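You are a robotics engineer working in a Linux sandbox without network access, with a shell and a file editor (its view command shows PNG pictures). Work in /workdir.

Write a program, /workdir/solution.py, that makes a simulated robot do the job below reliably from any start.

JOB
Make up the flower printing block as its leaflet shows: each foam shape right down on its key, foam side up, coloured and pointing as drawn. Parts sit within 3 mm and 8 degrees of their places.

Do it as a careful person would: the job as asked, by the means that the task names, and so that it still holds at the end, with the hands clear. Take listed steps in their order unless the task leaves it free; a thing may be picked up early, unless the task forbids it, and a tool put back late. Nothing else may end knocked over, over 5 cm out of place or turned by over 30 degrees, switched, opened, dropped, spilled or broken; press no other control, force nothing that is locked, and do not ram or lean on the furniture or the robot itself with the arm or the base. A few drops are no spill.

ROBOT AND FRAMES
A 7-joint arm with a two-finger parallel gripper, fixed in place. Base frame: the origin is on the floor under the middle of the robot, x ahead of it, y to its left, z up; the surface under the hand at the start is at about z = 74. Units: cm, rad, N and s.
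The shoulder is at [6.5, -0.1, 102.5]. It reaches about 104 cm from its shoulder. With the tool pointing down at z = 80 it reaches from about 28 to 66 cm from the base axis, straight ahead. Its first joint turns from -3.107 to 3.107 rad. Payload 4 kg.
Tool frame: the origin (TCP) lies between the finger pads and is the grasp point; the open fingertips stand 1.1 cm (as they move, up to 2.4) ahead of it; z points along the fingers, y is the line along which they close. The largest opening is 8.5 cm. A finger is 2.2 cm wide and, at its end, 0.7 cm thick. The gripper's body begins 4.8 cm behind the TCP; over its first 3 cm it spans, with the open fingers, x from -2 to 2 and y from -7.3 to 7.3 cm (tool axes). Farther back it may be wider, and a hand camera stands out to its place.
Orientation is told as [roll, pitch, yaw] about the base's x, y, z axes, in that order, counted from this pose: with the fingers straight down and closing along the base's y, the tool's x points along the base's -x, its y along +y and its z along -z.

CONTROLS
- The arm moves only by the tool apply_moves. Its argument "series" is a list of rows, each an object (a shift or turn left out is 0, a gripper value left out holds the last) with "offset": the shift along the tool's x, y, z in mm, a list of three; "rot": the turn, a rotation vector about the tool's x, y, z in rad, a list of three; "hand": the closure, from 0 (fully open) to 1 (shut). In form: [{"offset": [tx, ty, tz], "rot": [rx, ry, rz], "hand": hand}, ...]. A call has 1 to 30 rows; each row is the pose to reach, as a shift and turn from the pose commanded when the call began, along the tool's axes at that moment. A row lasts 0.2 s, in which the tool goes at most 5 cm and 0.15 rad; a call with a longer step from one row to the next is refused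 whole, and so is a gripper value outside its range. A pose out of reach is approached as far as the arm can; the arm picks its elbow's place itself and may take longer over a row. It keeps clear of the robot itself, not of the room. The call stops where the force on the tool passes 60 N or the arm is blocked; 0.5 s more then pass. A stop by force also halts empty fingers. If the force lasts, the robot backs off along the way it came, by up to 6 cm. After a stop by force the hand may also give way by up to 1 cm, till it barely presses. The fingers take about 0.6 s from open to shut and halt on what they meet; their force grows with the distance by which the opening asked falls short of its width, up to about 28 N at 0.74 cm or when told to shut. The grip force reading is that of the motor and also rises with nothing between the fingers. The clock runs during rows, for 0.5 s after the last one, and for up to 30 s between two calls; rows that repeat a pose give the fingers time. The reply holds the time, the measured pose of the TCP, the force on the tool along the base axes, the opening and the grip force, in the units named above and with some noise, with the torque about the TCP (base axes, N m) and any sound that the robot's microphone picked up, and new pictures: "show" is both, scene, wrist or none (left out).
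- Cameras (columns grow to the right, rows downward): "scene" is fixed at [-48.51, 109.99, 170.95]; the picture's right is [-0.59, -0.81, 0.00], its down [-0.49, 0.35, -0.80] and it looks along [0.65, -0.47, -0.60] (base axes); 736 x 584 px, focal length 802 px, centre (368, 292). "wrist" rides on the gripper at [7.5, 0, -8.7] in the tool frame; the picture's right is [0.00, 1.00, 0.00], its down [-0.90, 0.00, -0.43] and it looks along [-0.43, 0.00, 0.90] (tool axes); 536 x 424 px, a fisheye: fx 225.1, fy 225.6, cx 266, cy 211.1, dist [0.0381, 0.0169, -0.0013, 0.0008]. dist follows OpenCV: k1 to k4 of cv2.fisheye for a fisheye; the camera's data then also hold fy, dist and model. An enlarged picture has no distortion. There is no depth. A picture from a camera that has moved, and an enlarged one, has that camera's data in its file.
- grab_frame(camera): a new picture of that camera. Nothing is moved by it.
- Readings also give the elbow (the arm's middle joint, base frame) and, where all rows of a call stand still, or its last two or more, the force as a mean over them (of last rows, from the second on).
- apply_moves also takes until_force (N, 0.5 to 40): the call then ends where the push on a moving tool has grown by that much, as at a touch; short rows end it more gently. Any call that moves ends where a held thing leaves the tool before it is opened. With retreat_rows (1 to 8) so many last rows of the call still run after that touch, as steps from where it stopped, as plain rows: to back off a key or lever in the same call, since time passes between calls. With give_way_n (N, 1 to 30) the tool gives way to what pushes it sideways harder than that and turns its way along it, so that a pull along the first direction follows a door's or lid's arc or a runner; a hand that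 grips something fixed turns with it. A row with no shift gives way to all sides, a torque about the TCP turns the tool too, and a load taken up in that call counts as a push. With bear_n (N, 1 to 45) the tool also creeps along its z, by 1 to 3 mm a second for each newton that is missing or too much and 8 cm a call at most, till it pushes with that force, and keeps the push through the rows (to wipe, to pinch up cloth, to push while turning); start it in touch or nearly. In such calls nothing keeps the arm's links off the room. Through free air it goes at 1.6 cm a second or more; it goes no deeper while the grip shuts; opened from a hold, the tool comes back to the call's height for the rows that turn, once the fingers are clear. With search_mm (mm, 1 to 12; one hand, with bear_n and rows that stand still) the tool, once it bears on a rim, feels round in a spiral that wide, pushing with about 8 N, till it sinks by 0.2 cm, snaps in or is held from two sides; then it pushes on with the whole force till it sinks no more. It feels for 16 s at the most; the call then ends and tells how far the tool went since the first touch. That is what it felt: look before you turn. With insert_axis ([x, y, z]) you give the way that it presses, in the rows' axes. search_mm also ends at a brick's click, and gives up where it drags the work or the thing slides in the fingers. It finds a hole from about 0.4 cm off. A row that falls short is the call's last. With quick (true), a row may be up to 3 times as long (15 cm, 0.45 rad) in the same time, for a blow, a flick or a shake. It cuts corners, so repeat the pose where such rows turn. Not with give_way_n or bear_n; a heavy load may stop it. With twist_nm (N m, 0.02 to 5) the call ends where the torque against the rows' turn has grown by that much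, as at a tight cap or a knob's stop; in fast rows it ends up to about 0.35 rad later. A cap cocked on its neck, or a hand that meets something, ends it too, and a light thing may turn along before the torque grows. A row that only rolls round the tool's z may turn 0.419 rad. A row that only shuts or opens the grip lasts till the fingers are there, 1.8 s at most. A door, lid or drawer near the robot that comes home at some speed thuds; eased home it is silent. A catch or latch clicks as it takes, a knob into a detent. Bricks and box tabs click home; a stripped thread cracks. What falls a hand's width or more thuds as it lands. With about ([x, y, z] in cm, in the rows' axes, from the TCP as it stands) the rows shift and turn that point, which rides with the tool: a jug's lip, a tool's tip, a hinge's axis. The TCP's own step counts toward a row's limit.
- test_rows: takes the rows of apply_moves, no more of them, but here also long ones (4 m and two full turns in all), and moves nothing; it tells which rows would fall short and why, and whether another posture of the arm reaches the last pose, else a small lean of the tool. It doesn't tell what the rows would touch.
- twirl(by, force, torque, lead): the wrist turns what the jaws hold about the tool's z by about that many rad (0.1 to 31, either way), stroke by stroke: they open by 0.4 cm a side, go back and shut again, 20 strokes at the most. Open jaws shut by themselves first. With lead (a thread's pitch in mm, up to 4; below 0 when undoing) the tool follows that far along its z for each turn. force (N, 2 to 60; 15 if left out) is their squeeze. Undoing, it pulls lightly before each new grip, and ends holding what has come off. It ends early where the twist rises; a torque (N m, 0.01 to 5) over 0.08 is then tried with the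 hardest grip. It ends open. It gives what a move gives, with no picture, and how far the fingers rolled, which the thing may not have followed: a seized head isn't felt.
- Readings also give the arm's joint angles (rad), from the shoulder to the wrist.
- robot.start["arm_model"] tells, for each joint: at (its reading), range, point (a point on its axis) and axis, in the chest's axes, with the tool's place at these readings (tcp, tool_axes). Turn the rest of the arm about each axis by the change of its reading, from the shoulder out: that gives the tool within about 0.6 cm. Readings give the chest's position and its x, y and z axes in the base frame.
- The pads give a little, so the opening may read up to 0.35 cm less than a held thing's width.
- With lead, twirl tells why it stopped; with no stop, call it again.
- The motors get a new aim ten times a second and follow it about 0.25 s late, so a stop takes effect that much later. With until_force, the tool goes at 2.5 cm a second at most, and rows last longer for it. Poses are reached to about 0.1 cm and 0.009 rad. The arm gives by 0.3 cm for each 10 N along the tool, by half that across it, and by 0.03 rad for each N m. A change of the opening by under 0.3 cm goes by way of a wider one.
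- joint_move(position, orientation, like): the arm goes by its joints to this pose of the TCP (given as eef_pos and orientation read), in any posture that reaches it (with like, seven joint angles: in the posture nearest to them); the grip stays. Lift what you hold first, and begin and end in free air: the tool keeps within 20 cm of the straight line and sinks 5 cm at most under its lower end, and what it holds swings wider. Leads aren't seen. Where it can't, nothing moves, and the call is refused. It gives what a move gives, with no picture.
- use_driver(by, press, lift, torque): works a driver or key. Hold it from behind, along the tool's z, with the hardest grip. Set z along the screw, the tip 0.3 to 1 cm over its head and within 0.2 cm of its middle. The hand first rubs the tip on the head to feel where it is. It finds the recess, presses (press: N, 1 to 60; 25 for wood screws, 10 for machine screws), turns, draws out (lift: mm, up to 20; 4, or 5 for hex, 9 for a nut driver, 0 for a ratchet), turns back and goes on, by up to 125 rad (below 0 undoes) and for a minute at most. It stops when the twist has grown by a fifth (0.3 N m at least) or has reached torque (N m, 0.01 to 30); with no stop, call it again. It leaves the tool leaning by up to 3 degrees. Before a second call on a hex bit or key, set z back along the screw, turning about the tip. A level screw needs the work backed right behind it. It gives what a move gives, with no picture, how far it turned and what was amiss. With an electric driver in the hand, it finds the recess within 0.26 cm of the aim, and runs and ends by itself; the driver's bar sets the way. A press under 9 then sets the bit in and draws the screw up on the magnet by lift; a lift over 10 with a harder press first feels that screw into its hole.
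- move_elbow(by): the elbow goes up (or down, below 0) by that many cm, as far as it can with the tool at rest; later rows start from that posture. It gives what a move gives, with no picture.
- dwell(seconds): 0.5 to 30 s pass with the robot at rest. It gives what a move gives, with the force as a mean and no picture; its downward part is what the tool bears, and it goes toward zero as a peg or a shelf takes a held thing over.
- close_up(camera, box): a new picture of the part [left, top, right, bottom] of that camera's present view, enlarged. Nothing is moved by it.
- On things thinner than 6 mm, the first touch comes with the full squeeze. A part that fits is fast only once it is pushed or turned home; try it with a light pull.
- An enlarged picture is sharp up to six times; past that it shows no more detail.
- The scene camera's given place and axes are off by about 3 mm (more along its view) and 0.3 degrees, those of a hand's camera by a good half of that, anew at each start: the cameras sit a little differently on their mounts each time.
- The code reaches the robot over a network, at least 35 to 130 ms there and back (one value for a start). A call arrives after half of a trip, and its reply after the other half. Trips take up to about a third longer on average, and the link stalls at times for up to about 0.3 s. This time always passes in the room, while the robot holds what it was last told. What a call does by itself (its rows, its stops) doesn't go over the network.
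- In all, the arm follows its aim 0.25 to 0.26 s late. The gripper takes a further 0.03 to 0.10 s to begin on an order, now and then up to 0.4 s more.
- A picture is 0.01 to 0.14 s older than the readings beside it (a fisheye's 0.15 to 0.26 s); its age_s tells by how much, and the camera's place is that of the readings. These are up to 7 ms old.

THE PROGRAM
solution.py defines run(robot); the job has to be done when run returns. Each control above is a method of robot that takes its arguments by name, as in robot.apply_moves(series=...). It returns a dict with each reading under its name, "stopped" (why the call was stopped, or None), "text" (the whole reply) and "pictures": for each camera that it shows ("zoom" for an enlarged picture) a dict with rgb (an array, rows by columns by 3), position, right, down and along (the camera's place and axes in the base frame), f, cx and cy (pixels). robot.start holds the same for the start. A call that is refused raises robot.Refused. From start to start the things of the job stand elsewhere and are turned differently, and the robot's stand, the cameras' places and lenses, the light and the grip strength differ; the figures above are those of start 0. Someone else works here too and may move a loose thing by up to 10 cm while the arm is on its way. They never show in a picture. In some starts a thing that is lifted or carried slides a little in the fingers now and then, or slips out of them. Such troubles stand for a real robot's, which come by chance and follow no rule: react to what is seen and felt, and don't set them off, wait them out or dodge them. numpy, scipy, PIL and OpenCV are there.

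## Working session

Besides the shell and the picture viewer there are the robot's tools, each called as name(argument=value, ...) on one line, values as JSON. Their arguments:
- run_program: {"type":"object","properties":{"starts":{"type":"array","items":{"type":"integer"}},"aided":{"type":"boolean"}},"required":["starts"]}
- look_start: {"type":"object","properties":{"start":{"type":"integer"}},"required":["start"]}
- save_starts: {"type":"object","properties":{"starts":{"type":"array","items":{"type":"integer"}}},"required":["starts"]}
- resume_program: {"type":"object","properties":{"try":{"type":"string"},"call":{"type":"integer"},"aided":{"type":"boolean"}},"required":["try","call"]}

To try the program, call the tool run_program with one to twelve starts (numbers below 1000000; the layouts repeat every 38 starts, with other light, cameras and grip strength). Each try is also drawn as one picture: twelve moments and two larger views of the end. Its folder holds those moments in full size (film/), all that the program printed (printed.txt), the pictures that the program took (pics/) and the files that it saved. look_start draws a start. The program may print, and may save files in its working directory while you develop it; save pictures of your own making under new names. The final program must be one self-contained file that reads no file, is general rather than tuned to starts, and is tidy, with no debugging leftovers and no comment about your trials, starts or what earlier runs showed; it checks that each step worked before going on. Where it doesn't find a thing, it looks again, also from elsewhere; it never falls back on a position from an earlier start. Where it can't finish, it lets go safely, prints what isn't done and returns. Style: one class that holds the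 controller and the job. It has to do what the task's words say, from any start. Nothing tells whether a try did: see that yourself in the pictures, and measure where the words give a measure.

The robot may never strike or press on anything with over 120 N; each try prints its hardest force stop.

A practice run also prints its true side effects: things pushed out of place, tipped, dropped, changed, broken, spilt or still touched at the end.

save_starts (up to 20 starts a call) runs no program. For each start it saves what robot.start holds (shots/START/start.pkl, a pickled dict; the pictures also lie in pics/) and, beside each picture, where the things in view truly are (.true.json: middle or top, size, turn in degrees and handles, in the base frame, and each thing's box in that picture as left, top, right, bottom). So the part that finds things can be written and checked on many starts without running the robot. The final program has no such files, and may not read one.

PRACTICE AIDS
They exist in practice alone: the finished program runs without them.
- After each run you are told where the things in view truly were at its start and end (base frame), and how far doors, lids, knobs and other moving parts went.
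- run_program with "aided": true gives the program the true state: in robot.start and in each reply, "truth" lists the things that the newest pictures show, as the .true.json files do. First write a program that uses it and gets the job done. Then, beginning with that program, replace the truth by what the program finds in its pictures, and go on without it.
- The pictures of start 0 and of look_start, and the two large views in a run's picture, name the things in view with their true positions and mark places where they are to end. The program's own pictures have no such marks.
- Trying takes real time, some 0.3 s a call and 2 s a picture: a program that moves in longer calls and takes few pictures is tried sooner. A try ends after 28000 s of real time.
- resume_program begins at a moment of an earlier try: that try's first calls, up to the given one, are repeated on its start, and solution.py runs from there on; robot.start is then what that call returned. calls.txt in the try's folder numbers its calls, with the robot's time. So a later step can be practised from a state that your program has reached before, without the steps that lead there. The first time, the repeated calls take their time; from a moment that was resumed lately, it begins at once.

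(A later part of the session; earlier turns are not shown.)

```bash
cd /workdir && sed -n 951,1422p core.py
```

```text
    def by_thickness(hold):
        return abs(hold[1, 2]) > 0.7

    def set_down_leans(self, kind, hold, width):
        """Ways to lean the hand so that the held piece comes down as nearly foam up as may be:
        costs, and the directions in the tool frame that then point up."""
        shape = SHAPES[kind]
        if self.by_thickness(hold):
            # It is stood on one of its long sides, and then pushed over; a squat one only slides.
            squat = np.ptp(shape.outline[:, 1]) < 3 * HALF_THICK
            sides = at_height(shape.normals[shape.lengths > shape.lengths.max() / 2], 0)
            ups = np.array([unit(up * [1, 0, 1]) for up in -sides @ hold[:3, :3].T])
            lean = np.arccos(np.clip(-ups[:, 2], -1, 1))
            return 7 * squat + 3 * lean ** 2 + 100 * (lean > 1.15), ups
        normal, corners = hold[:3, 2], shape.corners @ hold[:3, :3].T
        leans = np.vstack([arc(np.arange(0, 360, 10), angle) for angle in np.radians(np.arange(4, 66, 4))])
        ups = np.vstack([normal, -UP, Rotation.from_rotvec(at_height(leans, 0)).apply(-UP)])
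        left = np.arccos(np.clip(ups @ normal, -1, 1))
        lean = np.arccos(np.clip(-ups[:, 2], -1, 1))

        # Let go, it falls flat if its weight lies behind the corner on which it stands.
        foot = corners[(corners @ ups.T).argmin(0)]
        weight = hold[:3, :3] @ shape.pocket / 2
        downhill = (normal - np.cos(left)[:, None] * ups) / np.maximum(np.sin(left), 1e-6)[:, None]
        behind = np.where(left < 0.3, 1.0, ((foot - weight) * downhill).sum(1) * (left < 1.5))

        # How far it has to drop if the hand comes down first.
        hand = np.vstack([self.hand_points(width), self.hand_points(width + 2 * RELEASE)])
        margin = 0.08 + 0.12 * np.maximum(0, -hand[:, 2:])
        drop = ((foot + hold[:3, 3]) * ups).sum(1) - (hand @ ups.T - margin).min(0)
        costs = (1.5 * left + 4 * np.maximum(left - 1.5, 0) + 3 * np.clip(1 - behind / 0.3, 0, 1)
                 + 0.5 * lean ** 2 + 4 * np.maximum(drop, 0) + 100 * (lean > 1.15) + 100 * (drop > 0.6))
        return costs, ups

    def grasp_attitudes(self, piece):
        """Every attitude of the hand worth trying on this piece, the most natural first."""
        rotation, found = piece.pose[:3, :3], []
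        for grip in self.grips(SHAPES[piece.kind], rotation[2]):
            axis = rotation @ grip.axis
            if abs(axis[2]) > 0.7:
                continue
            middle = transform(piece.pose, np.mean(grip.touched, axis=(0, 1)))
            down = unit(axis * axis[2] - UP)
            square = np.arctan2(np.cross(down, -rotation[:, 2]) @ axis, -down @ rotation[:, 2])
            pitches = [*np.radians([0, 8, -8, 16, -16, 25, -25, 35, -35, 45, -45, 55, -55])]
            pitches += [square] * int(0.05 < abs(square) < 0.9)
            for pitch in pitches:
                for roll in np.radians([0, 7, -7, 14, -14]):
                    along = turn(pitch * axis) @ down
                    x_axis = np.cross(axis, along)
                    attitude = turn(roll * x_axis) @ np.c_[x_axis, axis, along]
                    cost = grip.cost + 0.8 * tilt_of(-attitude) + 5 * abs(roll)
                    direct = piece.flat and grip.firm and pitch == roll == 0
                    for flip in (1, -1):
                        found.append(SimpleNamespace(
                            grip=grip, middle=middle, attitude=attitude * [flip, flip, 1],
                            direct=direct, cost=cost + 2 * (not direct)))
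        return sorted(found, key=lambda each: each.cost)

    def deepest_grasp(self, piece, option, heights):
        """The best free place for the fingers in this attitude, with its cost; None if there is none."""
        grip, attitude = option.grip, option.attitude
        touched = [(transform(piece.pose, side) - option.middle) @ attitude for side in grip.touched]
        tip = self.tip(grip.width)
        lowest = min(side[:, 2].max() for side in touched)
        places = np.array([(x, 0, lowest - short - tip) for x in (0, 0.4, -0.4, 0.8, -0.8)
                           for short in np.arange(0.0, 1.3, 0.05)])
        reach = np.min([np.where(abs(side[:, 0] - places[:, :1]) < 1.0,
                                 np.clip(places[:, 2:] + tip - side[:, 2], 0, 1), 0).max(1)
                        * np.mean((abs(side[:, 0] - places[:, :1]) < 1.0), axis=1) ** 0.5
                        for side in touched], axis=0)
        best = None
        for room, clearance, penalty in ((0.7, 0.18, 0.0), (0.35, 0.18, 0.5), (0.3, 0.04, 1.5)):
            opening = min(grip.width + 2 * room, FULL_OPENING)
            hand = np.vstack([self.hand_points(opening), self.hand_points(grip.width)])
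            margin = clearance + 0.15 * np.maximum(0, -hand[:, 2])
            points = option.middle + (places[:, None] + hand) @ attitude.T
            free = (self.over_ground(heights, points) > margin).all(1) & (reach > 0.28)
            costs = penalty + 5 * (1 - reach) ** 1.5 + 1.5 * places[:, 0] ** 2 - 0.01 * places[:, 2]
            for i in np.flatnonzero(free):
                if best is None or costs[i] < best.cost:
                    best = SimpleNamespace(
                        tool=pose(attitude, option.middle + attitude @ places[i]), cost=costs[i],
                        opening=opening, width=grip.width, direct=option.direct and reach[i] > 0.8)
        return best

    def plan_grasps(self, piece, place):
        """Grasps for this piece, best first. A direct one also suits setting it on its key."""
        heights, spin, plans = self.obstacle_map(piece), self.spin(), []
        for option in self.grasp_attitudes(piece):
            if len(plans) >= 6 and option.cost > sorted(plan.cost for plan in plans)[1]:
                break
            rough = pose(option.attitude, option.middle - 1.9 * option.attitude[:, 2])
            if not (self.in_reach(rough) and self.in_reach(self.backed_off(rough))):
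                continue
            plan = self.deepest_grasp(piece, option, heights)
            if plan is None:
                continue
            hold = inv(plan.tool) @ piece.pose
            plan.direct = plan.direct and bool(self.seating_poses(place, hold))
            plan.cost += option.cost + 0.12 * abs(self.to_polar(plan.tool)[3] - spin)
            if plan.direct:
                plan.cost += 0.05 * min(abs(self.to_polar(each)[3] - self.to_polar(plan.tool)[3])
                                        for each in self.seating_poses(place, hold))
            else:
                plan.cost += 2 * option.direct + self.set_down_leans(piece.kind, hold, plan.width)[0].min()
            plans.append(plan)
        return sorted(plans, key=lambda plan: plan.cost)

    @staticmethod
    def backed_off(tool, distance=3.2):
        return shifted(tool, -distance * tool[:3, 2])

    def seating_poses(self, place, hold, spare=0.3):
        """The reachable tool poses that put the held piece on its key."""
        symmetry = SHAPES[place.kind].symmetry
        tools = [self.seat_of(place) @ level_pose([0, 0, 0], 2 * np.pi * i / symmetry) @ inv(hold)
                 for i in range(symmetry)]
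        return [tool for tool in tools if self.in_reach(tool, spare)]

    # ------------------------------------------------------------------ handling

    def pick(self, piece, place):
        """Take the piece up, and tell whether it can go straight to its key."""
        for _ in range(3):
            plans = self.plan_grasps(piece, place)[:8]
            plan = next((each for each in plans
                         if self.can_go(*self.way_to(self.backed_off(each.tool)), each.tool)), None)
            if plan is None:
                self.slide_clear(piece)
                raise RuntimeError("there was no room to grasp the " + piece.kind)
            self.travel(self.backed_off(plan.tool), plan.opening)
            before = piece.pose
            self.confirm(piece)
            change = inv(before) @ piece.pose
            if piece.flat and plan.direct or norm(change[:3, 3]) < 0.3 and tilt_of(change) < 0.1:
                break
        grasp = piece.pose @ inv(before) @ plan.tool
        self.move(self.backed_off(grasp, 1.8))
        if self.feel(grasp, force=5.0, step=0.3):
            if (grasp[:3, 3] - self.tool[:3, 3]) @ grasp[:3, 2] > 0.35:
                raise RuntimeError("the fingers met something on the way down")
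            self.move(self.backed_off(self.tool, 0.15))
        hold = inv(self.tool) @ piece.pose
        hold[1, 3] = (inv(grasp) @ piece.pose)[1, 3]
        self.set_opening(plan.width - SQUEEZE)
        if abs(self.opening - plan.width) > 0.35:
            raise RuntimeError("the fingers did not close on the " + piece.kind)
        self.held = SimpleNamespace(kind=piece.kind, pose=hold, width=self.opening)
        inward = unit((self.block[:3, 3] - self.tool[:3, 3]) * [1, 1, 0])
        self.move(shifted(self.aim, 2.0 * UP), self.raised(shifted(self.aim, 1.5 * inward)), step=1.5)
        return plan.direct and piece.flat

    def slide_clear(self, piece):
        """Draw a piece that the fingers can't get round into the open, with their tips on top of it."""
        heights, middle = self.obstacle_map(piece), piece.pose[:3, 3]
        spot = self.free_spots(middle)[0]

        def cost(way):
            crowding = np.mean(self.over_ground(heights, middle + way + at_height(disc(3.0), 0)) < 0)
            before, after = abs(transform(inv(self.block), [middle, middle + way])[:, 1])
            towards_edge = max(0, after - max(before, BOARD_HALF[1] - 1))
            return crowding + towards_edge + 0.03 * norm(middle + way - spot)

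        way = min(at_height(arc(np.arange(0, 360, 30), 3.0), 0), key=cost)
        top = transform(piece.pose, SHAPES[piece.kind].corners)[:, 2].max()
        tool = pose(turn_onto(self.aim[:3, 2], -UP) @ self.aim[:3, :3], [*middle[:2], top + self.tip(0.0)])
        self.travel(shifted(tool, 0.8 * UP), opening=0.0)
        if self.feel(shifted(tool, -1.2 * UP), force=2.0, step=0.15):
            self.command(self.route([shifted(self.aim, way)], step=0.3), bear_n=4)
        self.move(shifted(self.aim, 2.0 * UP), step=0.8)

    def confirm(self, piece):
        """Look once more from just above the piece, and refine its pose."""
        view = self.zoom(piece.pose[:3, 3], 4.5)
        blob = self.loose_blob(view, piece.kind, transform(piece.pose, 0.5 * UP), 2.0)
        if blob is None:
            if tilt_of(piece.pose) > 1.0:
                return
            raise RuntimeError("the %s is no longer where it was" % piece.kind)
        piece.blobs.append(blob)
        piece.pose = self.fit_shape(piece.kind, piece.pose, piece.blobs, [1, 1, 1, 0.5, 0.5, 0.5])
        self.settle(piece)
        if not self.is_credible(piece):
            raise RuntimeError("the %s is no longer where it was" % piece.kind)

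    def see_hold(self):
        """Measure how the held piece sits in the fingers; tell whether it was seen well."""
        kind, hold = self.held.kind, self.held.pose
        corners = SHAPES[kind].corners
        view = self.zoom(transform(self.tool @ hold, 0.5 * UP), 4.0)
        view.pose = inv(view.tool) @ view.pose
        around = self.hull(view, transform(hold, corners * [1.1, 1.2, 1] + 0.5 * np.sign(corners)))
        near = cv2.fillConvexPoly(np.zeros_like(view.hidden), around, 1)
        mask = cv2.morphologyEx(self.foam_mask(view, kind) * near, cv2.MORPH_OPEN, np.ones((5, 5), np.uint8))
        contours = cv2.findContours(mask, cv2.RETR_EXTERNAL, cv2.CHAIN_APPROX_NONE)[0]
        largest = sorted(contours, key=cv2.contourArea)[-1:]
        mask = cv2.drawContours(np.zeros_like(mask), largest, -1, 1, cv2.FILLED)
        border, _ = self.border(mask, view.hidden | (1 - near))
        if len(border) < 60:
            return False
        blobs = [SimpleNamespace(view=view, mask=mask, contour=border)]
        scales = (0.3, 0.1, 0.04, 0.02)
        kept = self.fit_shape(kind, hold, blobs, [0.5, 0.1, 0.01, 0.01, 0.01, 0.3], scales=scales)
        free = self.fit_shape(kind, kept, blobs, [1, 0.2, 0.3, 0.02, 0.3, 0.4], scales=scales)
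        misfits = [self.mean_misfit(kind, each, blobs) for each in (kept, free)]
        slid = abs(free[2, 3] - kept[2, 3]) > 0.22 or tilt_of(inv(kept) @ free) > 0.06
        found = free if slid and misfits[1] < misfits[0] - 0.006 else kept
        if min(misfits) > 0.05:
            return False
        across = transform(found, corners)[:, 1]
        self.held.pose = shifted(found, [0, -0.7 * (across.min() + across.max()) / 2, 0])
        return True

    def free_spots(self, near):
        """Places on the board, clear of the other shapes and of `near` itself, the nearest first."""
        spots = transform(self.block, [(side * x, y, BOARD_Z) for side in (1, -1)
                                       for x in (17, 19, 21, 23) for y in np.arange(-10, 11, 2.5)])
        others = np.array([each.position for each in self.sightings if each.doubt < 3] + [near])
        room = norm(spots[:, None, :2] - others[:, :2], axis=2).min(1)
        radius = norm((spots - self.shoulder)[:, :2], axis=1)
        costs = (3 * np.maximum(0, 8.0 - room) + 0.05 * norm(spots - near, axis=1)
                 + 0.3 * np.maximum(0, abs(radius - 47) - 10))
        return spots[np.argsort(costs)]

    def is_bare(self, spot):
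        """Look whether the grey board is bare round this spot."""
        view = self.look(spot, 6.0, 22.0, slant=0.0)
        held = transform(view.tool @ self.held.pose, 1.4 * SHAPES[self.held.kind].corners)
        cv2.fillConvexPoly(view.hidden, self.hull(view, held), 1)
        self.note_sightings(view)
        pixels = self.project(view, spot + at_height(disc(4.5), 0.5)).T[::-1]
        return np.sum(map_coordinates(view.hsv[..., 1] * (1 - view.hidden), pixels, order=0) > 0.28) < 4

    def laying_poses(self, spot):
        """Tool poses that set the held piece down at this spot, the best first.

        Laid across the arm's direction, it can be taken again with the hand either way round."""
        kind, hold, width, spin = self.held.kind, self.held.pose, self.held.width, self.spin()
        costs, ups = self.set_down_leans(kind, hold, width)
        corners, hand = transform(hold, SHAPES[kind].corners), self.hand_points(width + 2 * RELEASE)
        heights, radial, options = self.height_map(), unit((spot - self.shoulder) * [1, 1, 0]), []
        for i in [i for i in np.argsort(costs)[:12] if costs[i] < costs.min() + 50]:
            for yaw in np.radians(np.arange(0, 360, 20)):
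                rotation = turn(yaw * UP) @ TOOL_DOWN @ turn_onto(ups[i], -UP)
                position = spot - rotation @ hold[:3, 3] * [1, 1, 0]
                position[2] -= (np.vstack([corners, hand]) @ rotation[2]).min()
                tool = pose(rotation, position)
                if (self.in_reach(tool) and self.in_reach(self.raised(self.backed_off(tool)))
                        and self.over_ground(heights, transform(tool, hand)).min() > -0.05):
                    polar = self.to_polar(tool)
                    lengthwise = abs(radial @ rotation @ hold[:3, 0])
                    cost = (costs[i] + 0.1 * abs(polar[3] - spin) + 2 * max(0, lengthwise - 0.6)
                            + 0.4 * max(0, abs(polar[3]) - 2) * (1 + 3 * norm(polar[4:])))
                    options.append((cost, len(options), tool))
        return [tool for _, _, tool in sorted(options)]

    def set_down(self):
        """Lay the held piece on a free part of the board, foam up if the grip allows it."""
        kind, taken = self.held.kind, []
        for spot in self.free_spots(self.tool[:3, 3]):
            if any(norm(spot - other) < 4 for other in taken) or not self.laying_poses(spot):
                continue
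            taken.append(spot)
            tools = self.laying_poses(spot)[:6] if self.is_bare(spot) else []
            tool = next((each for each in tools
                         if self.can_go(*self.way_to(each), self.backed_off(each))), None)
            if tool is not None:
                break
        else:
            raise RuntimeError("no free place to lay the %s down" % kind)
        self.travel(shifted(tool, 1.0 * UP))
        self.feel(shifted(tool, -0.8 * UP), force=3.0, step=0.15)
        self.move(shifted(self.tool, 0.05 * UP))
        self.add_sighting(kind, spot + UP, -1.0)
        if self.by_thickness(self.held.pose):
            self.push_over()
        else:
            self.let_go()

    def push_over(self):
        """Tip the piece that stands between the fingers onto its back, with one pad against its foam."""
        shape, piece, opening = SHAPES[self.held.kind], self.tool @ self.held.pose, 5.5
        back = -np.sign(self.held.pose[1, 2]) * unit(self.tool[:3, 1] * [1, 1, 0])
        floor = self.block[2, 3] + BOARD_Z
        height = np.ptp(transform(piece, at_height(shape.outline, 0))[:, 2])
        hinge = transform(piece, shape.pocket) * [1, 1, 0] + floor * UP + HALF_THICK * back
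        touch = (height - 0.55) * UP - 2 * HALF_THICK * back
        upright = turn_onto(self.aim[:3, 2], -UP) @ self.aim[:3, :3]
        path = [pose(upright, hinge + turn(angle * np.cross(UP, back)) @ touch
                     + opening / 2 * back + self.tip(opening) * UP)
                for angle in np.radians(np.arange(0, 71, 5))]
        self.set_opening(opening)
        self.held = None
        self.move(shifted(path[0], -0.5 * back), step=0.8)
        self.feel(*path, force=6.0, step=0.3)
        self.move(shifted(self.aim, 2.0 * UP), step=0.8)

    def let_go(self):
        self.set_opening(self.opening + 2 * RELEASE)
        self.held = None
        self.move(self.backed_off(self.aim, 2.5), step=0.8)

    def press_on(self, tool):
        """Lower the held piece onto its key. Returns how far above its seat it came to rest."""
        clear = tool[2, 3] + KEY_HEIGHT + 0.35
        self.move(shifted(self.aim, max(0, clear - self.aim[2, 3]) * UP),
                  shifted(tool, (max(clear, self.aim[2, 3]) - tool[2, 3]) * UP))
        self.feel(shifted(tool, -0.2 * UP), force=7.0, step=0.12)
        return self.tool[2, 3] - tool[2, 3]

    def work_in(self, tool):
        """Feel round for the key with the piece bearing on it. Returns the gap that is left."""
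        self.command([self.aim] * 3, bear_n=10, search_mm=3)
        return self.tool[2, 3] - tool[2, 3]

    def seat(self, place):
        """Set the held piece on its key and let go; tell whether it went down."""
        def nearest_first(spare):
            return sorted(self.seating_poses(place, self.held.pose, spare),
                          key=lambda each: abs(self.to_polar(each)[3] - self.spin()))

        tools = nearest_first(0.25)
        if tools:
            self.travel(shifted(tools[0], 1.9 * UP))
            tools = self.see_hold() and nearest_first(0.18)
        if not tools or tilt_of(-tools[0]) > 0.15:
            return False
        if place.kind == "centre":
            # Its slot can't be seen from above, but lies along a pair of corners: try each pair.
            onward = [-np.sign(self.spin()) * (self.to_polar(each)[3] - self.spin()) for each in tools]
            tools = [tools[i] for i in np.argsort(onward) if -0.16 < onward[i] < np.pi - 0.16]
        else:
            tools = tools[:1]
        gaps = []
        for tool in tools:
            gaps.append(self.press_on(tool))
            if gaps[-1] < KEY_HEIGHT - 0.15:
                break
        tool, gap = tools[int(np.argmin(gaps))], gaps[-1]
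        if gap > min(gaps):
            gap = self.press_on(tool)
        if SEATED_GAP < gap < KEY_HEIGHT + 0.3:
            gap = self.work_in(tool)
        if gap > SEATED_GAP:
            self.move(shifted(self.aim, 1.5 * UP))
            return False
        self.feel(shifted(self.aim, -0.6 * UP), force=8.0, step=0.1)
        self.let_go()
        return True

    # ------------------------------------------------------------------ the job

    def is_seated(self, place, views):
        """Whether these views show the right shape lying level on the block's face, over this key."""
        seat = self.seat_of(place)
        top = transform(seat, HALF_THICK * UP)
        blobs = []
        for view in views:
            near = [blob for blob in self.blobs(view, place.kind, top[2]) if norm(blob.position - top) < 1.5]
            blobs += [max(near, key=lambda blob: blob.area)] if near else []
        if len(blobs) < len(views):
            return False
        found = self.fit_shape(place.kind, seat, blobs, [1, 1, 0.5, 1e-4, 1e-4, 0.5])
        error = inv(seat) @ found
        heading = 0.0 if place.kind == "centre" else abs(yaw_of(error))
        misfit = self.mean_misfit(place.kind, found, blobs)
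        return bool(norm(error[:2, 3]) < 0.3 and error[2, 3] < 0.2 and heading < 0.13 and misfit < 0.06)

    def check_places(self, places):
        """Look at these places from two sides, and note which of them hold their shapes properly."""
        middle = np.mean([self.seat_of(place)[:3, 3] for place in places], axis=0)
        radius = 4.0 + max(norm(self.seat_of(place)[:3, 3] - middle) for place in places)
        across = unit(np.cross(UP, middle - self.shoulder))
        views = [self.look(middle, radius, 16 + radius, aside=side * (6 + radius / 3) * across, opening=6.0)
                 for side in (1, -1)]
        self.recheck_block()
        for place in places:
            place.done = self.is_seated(place, views)
            if not place.done:
                self.add_sighting(place.kind, transform(self.seat_of(place), HALF_THICK * UP), -1.0)

    def fill(self, place, piece):
        """Take the piece and set it on its key, or else lay it ready for a better grip."""
        if not self.pick(piece, place):
            self.see_hold()
            self.set_down()
        elif self.seat(place):
            self.check_places([place])
        else:
            self.set_down()
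            self.recheck_block()

    def free_hand(self):
        """Put down what the hand holds, without dropping it, and draw the hand clear."""
        if self.held and self.opening > self.held.width - SQUEEZE / 2:
            try:
                self.set_down()
            except self.troubles:
                floor = self.block[2, 3] + TABLE_Z + self.tip(self.opening)
                self.feel(shifted(self.aim, (floor - self.aim[2, 3]) * UP), force=4.0, step=0.3)
        self.held = None
        self.let_go()

    def recover(self, kind):
        """After a mishap: free the hand, and look where the piece has got to."""
        point = self.tool[:3, 3] * [1, 1, 0] + (self.block[2, 3] - 0.5) * UP
        self.free_hand()
        for aside in ((0, 0, 0), *at_height(arc([0, 120, 240], 14.0), 0)):
            view = self.look(point, 15.0, 26.0, aside=aside, opening=FULL_OPENING)
            self.note_sightings(view)
            blob = self.loose_blob(view, kind, point, 13.0)
            if blob:
                self.add_sighting(kind, blob.position, -0.5)
                break
        self.recheck_block()

    def complete(self, place):
        """Work at one place until its shape is seen to sit there."""
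        for _ in range(ATTEMPTS):
            if place.done:
                return
            try:
                if self.held:
                    self.free_hand()
                piece = self.find(place.kind)
                if piece is None:
                    print("No loose %s is to be seen." % place.kind)
                    return
                self.fill(place, piece)
            except self.troubles as trouble:
                print("Trying again: %s." % trouble)
                with suppress(*self.troubles):
                    self.recover(place.kind)

    def prepare(self):
        """Find the block and check the hand camera against it; tell whether that succeeded."""
        for _ in range(3):
            try:
                self.find_block()
                self.calibrate()
                return True
            except self.troubles as trouble:
                print("Looking again: %s." % trouble)
        return False

    def do_step(self, places):
        """Fill the places of one step of the leaflet, look them over, and make good what is amiss."""
        for _ in range(2):
            for place in places:
                self.complete(place)
            with suppress(*self.troubles):
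                self.check_places(places)
            if all(place.done for place in places):
                return

    def run(self):
        if self.prepare():
            self.survey()
            # The second pass checks that the later work has left the earlier as it was.
            for places in self.steps + self.steps[:-1]:
                self.do_step(places)
        with suppress(*self.troubles):
            if self.held:
                self.free_hand()
            self.rise_to(self.face_height + 18)
        missing = [place.kind for place in self.places if not place.done]
        print("Not done: " + ", ".join(missing) if missing else "All shapes are on their keys.")


def run(robot):
    FlowerBlockJob(robot).run()
```

```bash
cd /workdir && cat dev/hook.py && cat dev/sum.py && cat lg.py && ls runs
```

```text
import pickle, time, traceback
NAMES={'centre':'flower centre','purple petal':'purple petal','pink petal':'pink petal','pot':'pot shape','leaf':'leaf shape','stem':'flower stem','raindrop':'raindrop shape'}
class Spy:
    def __init__(s,robot):
        s._r=robot; s.start=robot.start; s.Refused=robot.Refused; s.truth=robot.start.get('truth'); s.t=0; s.n=0; s.last=None
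    def __getattr__(s,k):
        def f(**kw):
            r=getattr(s._r,k)(**kw); s.n+=1
            if r.get('truth'): s.truth=r['truth']
            s.t=r.get('t',s.t); s.last=r
            if k=='test_rows' and 'fall short' in r['text']: print('   test_rows:',r['text'][:170])
            if k=='apply_moves' and 'short by' in r['text']: print('   SHORT:',[l[:260] for l in r['text'].split('\n') if 'short by' in l],r['eef_pos'],r['orientation'],r['joint angles'])
            if kw.get('search_mm'): print('   search:',r['text'].split('\n')[-1][:250])
            return r
        return f
class Dev(FlowerBlockJob):
    log=[]; tag=''
    def p(s,*a): print(f'[{s.robot.t:.0f}s c{s.robot.n}]',*a)
    def as_view(s,picture,camera):
        v=super().as_view(picture,camera)
        st=[f.name for f in traceback.extract_stack() if f.name not in('zoom','look','as_view','look_at_block')]
        s.log.append(dict(png=cv2.imencode('.png',picture['rgb'],[cv2.IMWRITE_PNG_COMPRESSION,1])[1],tag=st[-1]+' '+s.tag,pic={k:x for k,x in picture.items() if k!='rgb'},camera=camera,tool=s.tool,opening=s.opening,truth=s.robot.truth,block=s.block,mount_error=s.mount_error,mount=s.mount(),done=[p.done for p in s.places],n=s.robot.n,sightings=list(s.sightings)))
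        return v
    def snap(s,tag,r=7):
        t=s.tag; s.tag=tag; s.zoom(transform(s.tool,[0,0,2]),r,'scene'); s.tag=t
    def true(s,kind,X):
        T=[t for t in (s.robot.truth or []) if t['name']==NAMES[kind]]
        if not T: return ''
        t=min(T,key=lambda t:norm(np.array(t['centre'])-X[:3,3]))
        per=360/SHAPES[kind].symmetry
        return f"| err {(X[:3,3]-t['centre']).round(2)} dyaw {(np.degrees(np.arctan2(X[1,0],X[0,0]))-t['yaw']+per/2)%per-per/2:.1f} true tilt {t['tilt']}"
    def calibrate(s):
        s.p('coarse',s.block[:3,3].round(2),round(np.degrees(yaw_of(s.block)),2))
        super().calibrate()
        s.p('block',s.block[:3,3].round(3),round(np.degrees(yaw_of(s.block)),2),'mount',s.mount_error[:3,3].round(3),turn_of(s.mount_error[:3,:3]).round(4))
    def recheck_block(s):
        b=s.block; super().recheck_block(); c=inv(b)@s.block
        if norm(c[:2,3])>0.05: s.p('  block moved',c[:2,3].round(2),round(np.degrees(yaw_of(c)),2))
    def survey(s,*a):
        super().survey(*a)
        s.p('survey',a,'; '.join(f"{e.kind[:4]} {transform(inv(s.block),e.position)[:2].round().astype(int).tolist()} {e.doubt:.1f}" for e in sorted(s.sightings,key=lambda e:(e.kind,e.doubt)) if e.doubt<3))
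    def inspect(s,kind,position):
        s.insp=None; s.tag=kind; i=len(s.log); pc=super().inspect(kind,position)
        if pc is None: s.p('inspect',kind,'NONE at',transform(inv(s.block),position)[:2].round(1),'pic',i,s.insp)
        else: s.p('inspect',kind,transform(inv(s.block),pc.pose[:3,3]).round(1),f'tilt {np.degrees(tilt_of(pc.pose)):.0f} flat {pc.flat} match {pc.match:.2f} pic {i}',s.true(kind,pc.pose))
        return pc
    def plan_grasps(s,piece,place):
        t=time.process_time(); P=super().plan_grasps(piece,place)
        if not P: s.p('  no plans')
        elif not P[0].direct or P[0].cost>1: q=P[0]; s.p(f'  plan n{len(P)} cost {q.cost:.2f} w {q.width:.2f} open {q.opening:.1f} direct {q.direct} lean {np.degrees(tilt_of(-q.tool)):.0f} cpu {time.process_time()-t:.1f}')
        return P
    def confirm(s,pc):
        super().confirm(pc)
        if not pc.flat or pc.match<.95: s.p(f'  confirm tilt {np.degrees(tilt_of(pc.pose)):.0f} flat {pc.flat} match {pc.match:.2f}',s.true(pc.kind,pc.pose))
    def see_hold(s):
        h=s.held.pose; r=super().see_hold(); X=s.held.pose
        s.log[-1].update(hold=h,kind=s.held.kind)
        s.p('  hold',r,(X[:3,3]-h[:3,3]).round(2),np.degrees(turn_of(X[:3,:3]@h[:3,:3].T)).round(1),'pic',len(s.log)-1,s.true(s.held.kind,s.tool@X)); return r
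    def press_on(s,tool):
        g=super().press_on(tool); s.p(f'  press gap {g:.2f}',(s.tool[:2,3]-tool[:2,3]).round(2),s.force); return g
    def work_in(s,tool):
        g=super().work_in(tool); s.p(f'  SEARCH gap {g:.2f}',(s.tool[:2,3]-tool[:2,3]).round(2),s.force); return g
    def seat(s,place):
        r=super().seat(place)
        if not r: s.p('  NOT SEATED',place.kind)
        return r
    def fit_shape(s,*a,**k):
        s.lastfit=super().fit_shape(*a,**k); s.lastblobs=a[2]; return s.lastfit
    def is_seated(s,place,views):
        s.lastfit=None; r=super().is_seated(place,views)
        if s.lastfit is None: s.p('  CHECK FAILED unseen',place.kind,'pic',len(s.log)-3)
        else:
            e=inv(s.seat_of(place))@s.lastfit
            s.p('  check' if r else '  CHECK FAILED',place.kind,np.r_[e[:3,3],yaw_of(e),s.mean_misfit(place.kind,s.lastfit,s.lastblobs)].round(3).tolist(),'pic',len(s.log)-3)
        return r
    def is_credible(s,pc):
        s.insp=(round(pc.match,2),round(np.degrees(tilt_of(pc.pose))),transform(inv(s.block),pc.pose[:3,3]).round(1)); return super().is_credible(pc)
    def slide_clear(s,pc):
        s.p('  SLIDE',pc.kind); super().slide_clear(pc)
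    def set_down(s):
        super().set_down(); s.p(f'  set down, lean {np.degrees(tilt_of(-s.tool)):.0f}')
    def is_bare(s,spot):
        r=super().is_bare(spot); s.p('  bare',r,transform(inv(s.block),spot)[:2].round(1),'pic',len(s.log)-1); return r
    def unwind(s):
        s.p('  UNWIND from',s.joints.round(2)); super().unwind(); s.p('  unwound',s.joints.round(2))
    qx=np.zeros(3)
    def read(s,reply):
        r=super().read(reply); q=s.joints; s.qx=np.maximum(s.qx,[abs(q[2]),abs(q[4]),1.4-q[5]]); return r
def make_job(robot): return Dev(Spy(robot))
def run(robot):
    import io,contextlib
    job=make_job(robot); out=io.StringIO()
    try:
        with contextlib.redirect_stdout(out): job.run()
    finally:
        open('out.txt','w').write(out.getvalue())
        pickle.dump(job.log,open('log.pkl','wb'))
        print('\n'.join(l[:100] for l in out.getvalue().split('\n') if l and l[0] not in '[ ')[-500:]); job.p('END',job.qx.round(2))
import sys,re,glob
for d in sys.argv[1:]:
    L=open(d+'/out.txt').read().split('\n')
    n=lambda k:sum(k in l for l in L)
    print('==',d,'presses',n('press gap'),'search',n('SEARCH'),'setdown',n('set down'),'surveys',n('survey'),'NONE',n('NONE'),'test_rows',n('test_rows'))
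    for l in L:
        if re.search(r'FAILED|NOT SEATED|SHORT|UNWIND|SLIDE|no plans|hold False|^[A-Z]',l): print('   ',l[:150])
import pickle,sys,cv2,numpy as np
# usage: lg.py log.pkl cols w idx... (or tag=...)
L=pickle.load(open(sys.argv[1],'rb')); cols,w=int(sys.argv[2]),int(sys.argv[3])
idx=[]
for a in sys.argv[4:]:
    if a.startswith('tag='): idx+=[i for i,z in enumerate(L) if str(z['tag']).startswith(a[4:])]
    elif '-' in a: x,y=a.split('-'); idx+=list(range(int(x),min(int(y)+1,len(L))))
    else: idx.append(int(a))
cells=[]
for k in idx:
    z=L[k]; i=z['rgb'] if 'rgb' in z else cv2.imdecode(z['png'],1)
    i=i[...,::-1]; s=w/max(i.shape[:2])
    i=cv2.resize(i,None,fx=s,fy=s,interpolation=cv2.INTER_AREA)[:w,:w]
    c=np.zeros((w,w,3),np.uint8);c[:i.shape[0],:i.shape[1]]=i
    cv2.putText(c,f"{k} {z['tag']}",(3,12),0,0.42,(0,255,255),1); cells.append(c)
while len(cells)%cols: cells.append(np.zeros((w,w,3),np.uint8))
cv2.imwrite('/tmp/a.png',np.vstack([np.hstack(cells[i:i+cols]) for i in range(0,len(cells),cols)]))
003_start7
004_start7
005_start7
006_start7
007_start7
008_start11
009_start11
010_start11
011_start15
011_start2
011_start23
011_start7
012_start7
013_start17
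013_start2
013_start23
013_start26
014_start17
015_start17
016_start2
017_start2
018_start11
019_start11
020_start11
021_start11
022_start39
022_start40
022_start45
022_start46
022_start51
022_start52
```

```bash
cd /workdir && cat core.py dev/hook.py > solution.py && python -c "import solution" && cp core.py dev/core_v5.py
```

```text
(no output)
```

run_program(starts=[45,46,52,22])

```text
start 45: the program ran to its end; ended at 1608 s after 1330 calls; force stops 0; side effects: none; picture: runs/026_start45/film.png
truly, at the start (base frame, cm): flower centre middle [67.4, -3.7, 74.6], turned 83.0 degrees; pink petal middle [29.7, -9.6, 74.6], turned -110.0 degrees; purple petal middle [44.7, 30.1, 75.5], turned -166.0 degrees; pink petal middle [44.1, 24.1, 75.5], turned 124.0 degrees; purple petal middle [35.6, -13.6, 75.5], turned -11.0 degrees; pink petal middle [29.2, 17.8, 74.6], turned -174.0 degrees; purple petal middle [29.8, 2.7, 74.6], turned -101.0 degrees; flower stem middle [59.7, -26.5, 75.5], turned -87.0 degrees; leaf shape middle [36.0, 18.0, 75.5], turned -105.0 degrees; leaf shape middle [52.9, -25.4, 75.5], turned 144.0 degrees; pot shape middle [49.5, -17.1, 75.5], turned -178.0 degrees; raindrop shape middle [33.7, 35.0, 74.8], turned -36.0 degrees; raindrop shape middle [65.7, -18.5, 74.6], turned -99.0 degrees; yellow t-shirt middle [45.0, -38.4, 77.2], its own corners (two of the hem, then the upper outer ends) [[41.8, -36.2, 74.1], [41.8, -38.1, 74.3], [46.6, -47.4, 74.1], [38.6, -32.2, 74.6]], the middle of its top edge [56.2, -35.0, 74.4], 21% lying open
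truly, at the end (base frame, cm): flower centre middle [52.2, 1.8, 77.1], turned 91.0 degrees; pink petal middle [52.3, -2.9, 77.1], turned -90.0 degrees; purple petal middle [52.2, 6.6, 77.1], turned 90.0 degrees; pink petal middle [48.1, 4.2, 77.1], turned 150.0 degrees; purple petal middle [56.4, -0.5, 77.1], turned -30.0 degrees; pink petal middle [56.3, 4.2, 77.1], turned 30.0 degrees; purple petal middle [48.1, -0.6, 77.1], turned -150.0 degrees; flower stem middle [42.6, 1.8, 77.1], turned 0.0 degrees; leaf shape middle [42.2, 6.4, 77.1], turned -120.0 degrees; leaf shape middle [42.2, -2.8, 77.1], turned 120.0 degrees; pot shape middle [55.1, -21.1, 75.5], turned -139.0 degrees; raindrop shape middle [57.9, -5.1, 77.1], turned -180.0 degrees; raindrop shape middle [57.8, 8.9, 77.1], turned -180.0 degrees; printing block middle [47.4, 1.8, 76.0], turned -90.0 degrees; work board middle [47.5, 1.8, 74.8], turned -90.0 degrees
Trying again: the purple petal is no longer where it was.
Not done: pot
[1608s c1330] END [1.26 1.05 0.97]

start 46: the program ran to its end; ended at 1503 s after 1129 calls; force stops 0; side effects: none; picture: runs/026_start46/film.png
truly, at the start (base frame, cm): flower centre middle [9.3, 56.2, 75.5], turned 92.0 degrees; pink petal middle [59.2, 32.0, 75.5], turned 140.0 degrees; purple petal middle [0.3, 49.5, 74.6], turned 162.0 degrees; pink petal middle [6.9, 40.5, 74.6], turned -132.0 degrees; purple petal middle [24.3, 26.2, 75.3], turned 163.0 degrees; pink petal middle [29.6, 64.3, 75.5], turned -112.0 degrees; purple petal middle [27.6, 57.3, 75.5], turned -2.0 degrees; flower stem middle [36.2, 13.1, 74.7], turned -50.0 degrees; leaf shape middle [11.1, 36.4, 74.6], turned -34.0 degrees; leaf shape middle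 [53.3, 22.1, 75.5], turned 50.0 degrees; pot shape middle [38.4, 29.5, 75.5], turned 133.0 degrees; raindrop shape middle [15.5, 45.7, 75.5], turned 146.0 degrees; raindrop shape middle [57.4, 41.7, 74.6], turned -83.0 degrees; yellow t-shirt middle [59.0, 11.8, 77.2], its own corners (two of the hem, then the upper outer ends) [[55.2, 11.0, 74.1], [56.5, 9.6, 74.3], [66.5, 6.5, 74.1], [50.1, 11.6, 74.6]], the middle of its top edge [64.5, 22.0, 74.4], 21% lying open; printing block middle [32.2, 42.1, 76.0], turned -45.0 degrees; work board middle [32.2, 42.1, 74.8], turned -45.0 degrees
truly, at the end (base frame, cm): flower centre middle [35.6, 45.4, 77.1], turned 135.0 degrees; pink petal middle [38.9, 42.0, 77.1], turned -45.0 degrees; purple petal middle [32.2, 48.8, 77.1], turned 134.0 degrees; pink petal middle [31.0, 44.2, 77.1], turned -165.0 degrees; purple petal middle [34.3, 40.8, 77.1], turned -105.0 degrees; pink petal middle [36.9, 50.0, 77.1], turned 75.0 degrees; purple petal middle [40.2, 46.6, 77.1], turned 15.0 degrees; flower stem middle [48.7, 26.1, 75.6], turned -41.0 degrees; leaf shape middle [31.7, 35.1, 77.1], turned -15.0 degrees; leaf shape middle [25.3, 41.6, 77.1], turned 105.0 degrees; pot shape middle [24.9, 34.8, 77.1], turned -45.0 degrees; raindrop shape middle [34.7, 54.4, 77.1], turned -135.0 degrees; raindrop shape middle [44.5, 44.4, 77.1], turned -135.0 degrees; printing block middle [32.2, 42.0, 76.0], turned -45.0 degrees; work board middle [32.2, 42.1, 74.8], turned -45.0 degrees; yellow t-shirt middle [59.0, 11.8, 77.2], its own corners (two of the hem, then the upper outer ends) [[55.2, 11.0, 74.1], [56.5, 9.6, 74.3], [66.5, 6.5, 74.1], [50.1, 11.6, 74.6]], the middle of its top edge [64.5, 22.0, 74.4], 21% lying open
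No loose stem is to be seen.
No loose stem is to be seen.
Not done: stem
[1503s c1129] END [1.9  1.22 0.97]

start 52: the program ran to its end; ended at 1661 s after 1298 calls; force stops 0; side effects: none; picture: runs/026_start52/film.png
truly, at the start (base frame, cm): flower centre middle [59.7, 23.2, 75.5], turned 51.0 degrees; pink petal middle [30.3, -17.2, 75.2], turned 142.0 degrees; purple petal middle [36.0, 14.8, 75.5], turned -32.0 degrees; pink petal middle [30.5, 32.7, 75.2], turned 131.0 degrees; purple petal middle [45.5, -21.6, 75.5], turned 177.0 degrees; pink petal middle [49.1, 22.1, 75.5], turned -140.0 degrees; purple petal middle [37.5, -23.5, 75.5], turned -92.0 degrees; flower stem middle [37.6, -13.9, 75.5], turned 109.0 degrees; leaf shape middle [28.8, 10.3, 74.6], turned 10.0 degrees; leaf shape middle [54.1, -17.7, 75.5], turned 65.0 degrees; pot shape middle [44.3, -10.7, 75.5], turned -14.0 degrees; raindrop shape middle [30.2, 19.8, 74.8], turned 113.0 degrees; raindrop shape middle [60.0, -10.6, 75.5], turned -174.0 degrees; orange t-shirt middle [42.5, 44.4, 77.2], its own corners (two of the hem, then the upper outer ends) [[45.7, 42.3, 74.1], [45.7, 44.2, 74.3], [40.9, 53.5, 74.1], [48.9, 38.3, 74.6]], the middle of its top edge [31.3, 41.0, 74.4], 21% lying open
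truly, at the end (base frame, cm): flower centre middle [52.6, 1.7, 77.1], turned 90.0 degrees; pink petal middle [52.7, -3.1, 77.1], turned -90.0 degrees; purple petal middle [56.8, -0.7, 77.1], turned -30.0 degrees; pink petal middle [48.5, 4.0, 77.1], turned 151.0 degrees; purple petal middle [52.6, 6.4, 77.1], turned 90.0 degrees; pink petal middle [56.8, 4.1, 77.1], turned 30.0 degrees; purple petal middle [48.5, -0.7, 77.1], turned -150.0 degrees; flower stem middle [43.0, 1.6, 77.1], turned -180.0 degrees; leaf shape middle [42.7, -3.0, 77.1], turned -59.0 degrees; leaf shape middle [42.6, 6.2, 77.1], turned 60.0 degrees; pot shape middle [45.2, 24.7, 75.5], turned 100.0 degrees; raindrop shape middle [58.2, -5.3, 77.1], turned -179.0 degrees; raindrop shape middle [58.2, 8.7, 77.1], turned -180.0 degrees; printing block middle [47.8, 1.6, 76.0], turned -90.0 degrees; work board middle [47.8, 1.6, 74.8], turned -90.0 degrees
Not done: pot
[1661s c1298] END [1.28 0.86 0.96]

start 22: the program ran to its end; ended at 1668 s after 1356 calls; force stops 0; side effects: none; picture: runs/026_start22/film.png
truly, at the start (base frame, cm): flower centre middle [35.9, 27.8, 75.5], turned -89.0 degrees; pink petal middle [36.8, -6.6, 75.5], turned 33.0 degrees; purple petal middle [44.4, 35.8, 75.5], turned 36.0 degrees; pink petal middle [59.3, 35.0, 75.5], turned -3.0 degrees; purple petal middle [32.6, -16.5, 75.5], turned 34.0 degrees; pink petal middle [29.7, 40.8, 74.6], turned 7.0 degrees; purple petal middle [68.8, -3.7, 74.6], turned -156.0 degrees; flower stem middle [65.4, -17.8, 74.7], turned -81.0 degrees; leaf shape middle [27.6, 18.9, 74.6], turned -132.0 degrees; leaf shape middle [55.2, -17.0, 75.5], turned 165.0 degrees; pot shape middle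 [45.9, -6.8, 75.5], turned 22.0 degrees; raindrop shape middle [35.7, 37.1, 75.5], turned -89.0 degrees; raindrop shape middle [64.8, 4.1, 75.2], turned -177.0 degrees; printing block middle [47.5, 7.0, 76.0], turned -90.0 degrees; work board middle [47.5, 7.0, 74.8], turned -90.0 degrees; orange t-shirt middle [42.5, 49.4, 77.2], its own corners (two of the hem, then the upper outer ends) [[45.7, 47.3, 74.1], [45.7, 49.2, 74.3], [40.9, 58.5, 74.1], [48.9, 43.3, 74.6]], the middle of its top edge [31.3, 46.0, 74.4], 21% lying open
truly, at the end (base frame, cm): flower centre middle [52.3, 7.1, 77.1], turned -90.0 degrees; pink petal middle [52.3, 2.3, 77.1], turned -89.0 degrees; purple petal middle [48.1, 4.7, 77.1], turned -150.0 degrees; pink petal middle [56.4, 9.5, 77.1], turned 31.0 degrees; purple petal middle [52.2, 11.9, 77.1], turned 91.0 degrees; pink petal middle [48.1, 9.5, 77.1], turned 150.0 degrees; purple petal middle [56.5, 4.8, 77.1], turned -30.0 degrees; flower stem middle [42.7, 7.0, 77.1], turned 0.0 degrees; leaf shape middle [42.3, 11.6, 77.1], turned -120.0 degrees; leaf shape middle [42.3, 2.4, 77.1], turned -59.0 degrees; pot shape middle [45.1, -9.9, 75.5], turned 60.0 degrees; raindrop shape middle [58.0, 0.2, 77.1], turned -180.0 degrees; raindrop shape middle [57.8, 14.2, 77.1], turned -179.0 degrees; printing block middle [47.5, 7.1, 76.0], turned -90.0 degrees; work board middle [47.5, 7.0, 74.8], turned -90.0 degrees; orange t-shirt middle [42.4, 49.4, 77.2], its own corners (two of the hem, then the upper outer ends) [[45.7, 47.3, 74.1], [45.7, 49.2, 74.3], [40.9, 58.5, 74.1], [48.9, 43.3, 74.6]], the middle of its top edge [31.3, 46.0, 74.4], 21% lying open
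Not done: pot
[1668s c1356] END [1.24 1.07 1.4 ]
```

```bash
cd /workdir && python dev/sum.py runs/026_* && grep -n -A60 "inspect pot" runs/026_start45/out.txt | head -90
```

```text
== runs/026_start22 presses 14 search 1 setdown 46 surveys 2 NONE 4 test_rows 0
    [859s c635]   CHECK FAILED unseen pot pic 187
    [1087s c847]   CHECK FAILED unseen pot pic 243
    [1438s c1145]   CHECK FAILED unseen pot pic 327
    [1666s c1355]   CHECK FAILED unseen pot pic 382
    Not done: pot
== runs/026_start45 presses 12 search 1 setdown 49 surveys 1 NONE 3 test_rows 0
    Trying again: the purple petal is no longer where it was.
    [824s c641]   CHECK FAILED unseen pot pic 181
    [1036s c835]   CHECK FAILED unseen pot pic 228
    [1394s c1135]   CHECK FAILED unseen pot pic 307
    [1607s c1329]   CHECK FAILED unseen pot pic 354
    Not done: pot
== runs/026_start46 presses 16 search 0 setdown 25 surveys 10 NONE 3 test_rows 1
    [588s c421]   UNWIND from [-1.2   0.58 -1.51  2.06  0.36  0.85  0.99]
    No loose stem is to be seen.
    [612s c438]   CHECK FAILED unseen stem pic 138
    No loose stem is to be seen.
    [668s c482]   UNWIND from [-0.97  0.27 -1.9   2.23  0.23  0.66  1.38]
    [689s c497]   CHECK FAILED unseen stem pic 163
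    [1179s c874]   CHECK FAILED unseen stem pic 277
    [1502s c1128]   CHECK FAILED unseen stem pic 344
    Not done: stem
== runs/026_start52 presses 15 search 2 setdown 47 surveys 1 NONE 3 test_rows 0
    [849s c624]   CHECK FAILED unseen pot pic 176
    [1072s c818]   CHECK FAILED unseen pot pic 223
    [1435s c1103]   CHECK FAILED unseen pot pic 299
    [1660s c1297]   CHECK FAILED unseen pot pic 346
    Not done: pot
73:[497s c368] inspect pot [19.2  1.9 -0.9] tilt 0 flat True match 0.99 pic 117 
74-[497s c368]   plan n6 cost 2.17 w 3.40 open 4.8 direct False lean 0 cpu 0.1
75-[506s c376]   hold True [ 0.1   0.01 -0.  ] [ 0.  -0.1 -0.6] pic 119 
76-[508s c378]   bare True [17. 10.] pic 120
77-[517s c384]   set down, lean 0
78:[519s c386] inspect pot [17.  10.1 -0.9] tilt 0 flat True match 0.99 pic 121 
79-[519s c386]   plan n10 cost 2.03 w 3.40 open 4.8 direct False lean 0 cpu 0.1
80-[526s c394]   hold True [ 0.02  0.01 -0.  ] [-0.1 -0.4 -0.3] pic 123 
81-[528s c396]   bare True [17.  0.] pic 124
82-[536s c402]   set down, lean 1
83:[538s c404] inspect pot [17.1  0.  -0.9] tilt 0 flat True match 0.99 pic 125 
84-[538s c404]   plan n10 cost 2.03 w 3.40 open 4.8 direct False lean 0 cpu 0.1
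85-[545s c412]   hold True [ 0.01  0.01 -0.  ] [ 0.  -0.8  0.2] pic 127 
86-[548s c414]   bare True [19.   7.5] pic 128
87-[556s c420]   set down, lean 1
88:[557s c422] inspect pot [19.   7.5 -0.9] tilt 0 flat True match 0.99 pic 129 
89-[557s c422]   plan n10 cost 2.03 w 3.40 open 4.8 direct False lean 0 cpu 0.1
90-[565s c430]   hold True [-0.    0.01 -0.  ] [-0.1 -0.2  0. ] pic 131 
91-[567s c432]   bare True [17.  -2.5] pic 132
92-[575s c438]   set down, lean 0
93:[577s c440] inspect pot [17.1 -2.5 -0.9] tilt 0 flat True match 0.98 pic 133 
94-[577s c440]   plan n10 cost 2.03 w 3.40 open 4.8 direct False lean 0 cpu 0.1
95-[584s c448]   hold True [-0.01  0.02 -0.  ] [-0.1 -0.8 -0.3] pic 135 
96-[586s c450]   bare True [23. -5.] pic 136
97-[594s c456]   set down, lean 1
98:[596s c458] inspect pot [23.1 -5.1 -1. ] tilt 0 flat True match 0.98 pic 137 
99-[596s c458]   plan n10 cost 2.03 w 3.40 open 4.8 direct False lean 0 cpu 0.1
100-[603s c466]   hold True [0.05 0.01 0.  ] [-0.  -0.  -0.3] pic 139 
101-[605s c468]   bare True [17.   2.5] pic 140
102-[613s c474]   set down, lean 0
103:[615s c476] inspect pot [17.1  2.5 -0.9] tilt 0 flat True match 0.99 pic 141 
104-[615s c476]   plan n10 cost 2.03 w 3.40 open 4.8 direct False lean 0 cpu 0.1
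105-[622s c484]   hold True [ 0.06  0.01 -0.  ] [ 0.1 -0.7  0. ] pic 143 
106-[624s c486]   bare True [19. -5.] pic 144
107-[632s c492]   set down, lean 0
108:[633s c494] inspect pot [19. -5. -1.] tilt 0 flat True match 0.98 pic 145 
109-[633s c494]   plan n6 cost 2.03 w 3.40 open 4.8 direct False lean 0 cpu 0.1
110-[641s c502]   hold True [0.06 0.01 0.  ] [ 0.  -0.  -0.4] pic 147 
111-[643s c504]   bare True [17.  5.] pic 148
112-[651s c510]   set down, lean 0
113:[653s c512] inspect pot [17.   5.  -0.9] tilt 0 flat True match 0.99 pic 149 
114-[653s c512]   plan n10 cost 2.03 w 3.40 open 4.8 direct False lean 0 cpu 0.1
115-[660s c520]   hold True [-0.05  0.01 -0.  ] [ 0.  -0.7 -0.2] pic 151 
116-[662s c522]   bare True [21.  -2.5] pic 152
117-[670s c528]   set down, lean 1
118:[672s c530] inspect pot [20.9 -2.6 -0.9] tilt 0 flat True match 0.99 pic 153 
119-[672s c530]   plan n10 cost 2.03 w 3.40 open 4.8 direct False lean 0 cpu 0.1
120-[679s c538]   hold True [ 0.04  0.01 -0.  ] [ 0.  -0.1 -0.3] pic 155 
121-[681s c540]   bare True [ 23. -10.] pic 156
122-[689s c546]   set down, lean 4
123-[696s c552] inspect leaf [27.4  5.3 -1. ] tilt 0 flat True match 0.97 pic 157 
124-[709s c561]   hold True [0.02 0.01 0.  ] [-0.  -0.1  0.1] pic 161 
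125-[714s c563]   press gap 0.46 [ 0.05 -0.02] [0.2 0.6 0.2]
126-   search: stopped in row 3: it sank and bears again, or is held from two sides; the commanded pose is now the measured one
127-[725s c564]   SEARCH gap -0.15 [-0.16 -0.31] [ 0.  -0.1  0.7]
128-[736s c573]   block moved [ 0.31 -0.14] 0.22
129-[736s c573]   check leaf [-0.079, 0.025, -0.107, -0.012, 0.008] pic 162
130-[739s c575] inspect leaf [-16.1 -11.4  -0.9] tilt 0 flat True match 0.99 pic 165 
131-[739s c575]   plan n8 cost 2.30 w 2.28 open 3.7 direct False lean 8 cpu 0.1
132-[748s c583]   hold True [0.04 0.01 0.  ] [-0.   0.5  0.1] pic 167 
133-[750s c585]   bare True [-21.  -5.] pic 168
134-[758s c591]   set down, lean 8
135-[759s c593] inspect leaf [-21.   -5.   -0.9] tilt 0 flat True match 0.98 pic 169 
136-[769s c602]   hold True [-0.03  0.01  0.  ] [-0.  -0.1 -0.2] pic 171 
137-[774s c604]   press gap -0.04 [-0.03 -0.02] [-1.   1.4  6.1]
138-[786s c613]   check leaf [-0.003, 0.001, -0.102, -0.006, 0.007] pic 172
139-[789s c615] inspect stem [28.5 12.2 -0.9] tilt 0 flat True match 0.98 pic 175 
140-[801s c624]   hold True [0.05 0.01 0.  ] [-0.   0.  -0.5] pic 177 
141-[807s c626]   press gap 0.06 [-0.   -0.01] [-0.6 -1.6  4.7]
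142-[817s c635]   check stem [-0.037, -0.048, -0.061, -0.003, 0.009] pic 178
143-[824s c641]   CHECK FAILED unseen pot pic 181
144-[824s c641]   check leaf [0.025, -0.024, -0.054, -0.011, 0.018] pic 181
145-[824s c641]   check leaf [-0.059, -0.023, 0.027, -0.002, 0.018] pic 181
146-[824s c641]   check stem [-0.022, -0.045, -0.022, -0.001, 0.015] pic 181
147:[831s c647] inspect pot NONE at [ -0.  -10.3] pic 184 None
148:[836s c651] inspect pot [22.9 -9.9 -0.9] tilt 0 flat True match 0.99 pic 188 
149-[836s c651]   plan n10 cost 2.38 w 3.40 open 4.8 direct False lean 8 cpu 0.1
150-[846s c659]   hold True [0.05 0.01 0.  ] [ 0.   0.1 -0.7] pic 190 
151-[849s c661]   bare True [21.  0.] pic 191
152-[856s c667]   set down, lean 8
153:[858s c669] inspect pot [21.  -0.  -0.9] tilt 0 flat True match 0.99 pic 192 
154-[858s c669]   plan n10 cost 2.03 w 3.40 open 4.8 direct False lean 0 cpu 0.1
155-[866s c677]   hold True [ 0.03  0.01 -0.  ] [ 0.  -0.1  0.1] pic 194 
156-[868s c679]   bare True [23.   7.5] pic 195
157-[875s c685]   set down, lean 0
158:[877s c687] inspect pot [23.   7.5 -0.9] tilt 0 flat True match 0.99 pic 196 
159-[877s c687]   plan n10 cost 2.03 w 3.40 open 4.8 direct False lean 0 cpu 0.1
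160-[884s c695]   hold True [0.03 0.01 0.  ] [ 0.  0. -0.] pic 198 
161-[886s c697]   bare True [17.  0.] pic 199
162-[894s c703]   set down, lean 0
```

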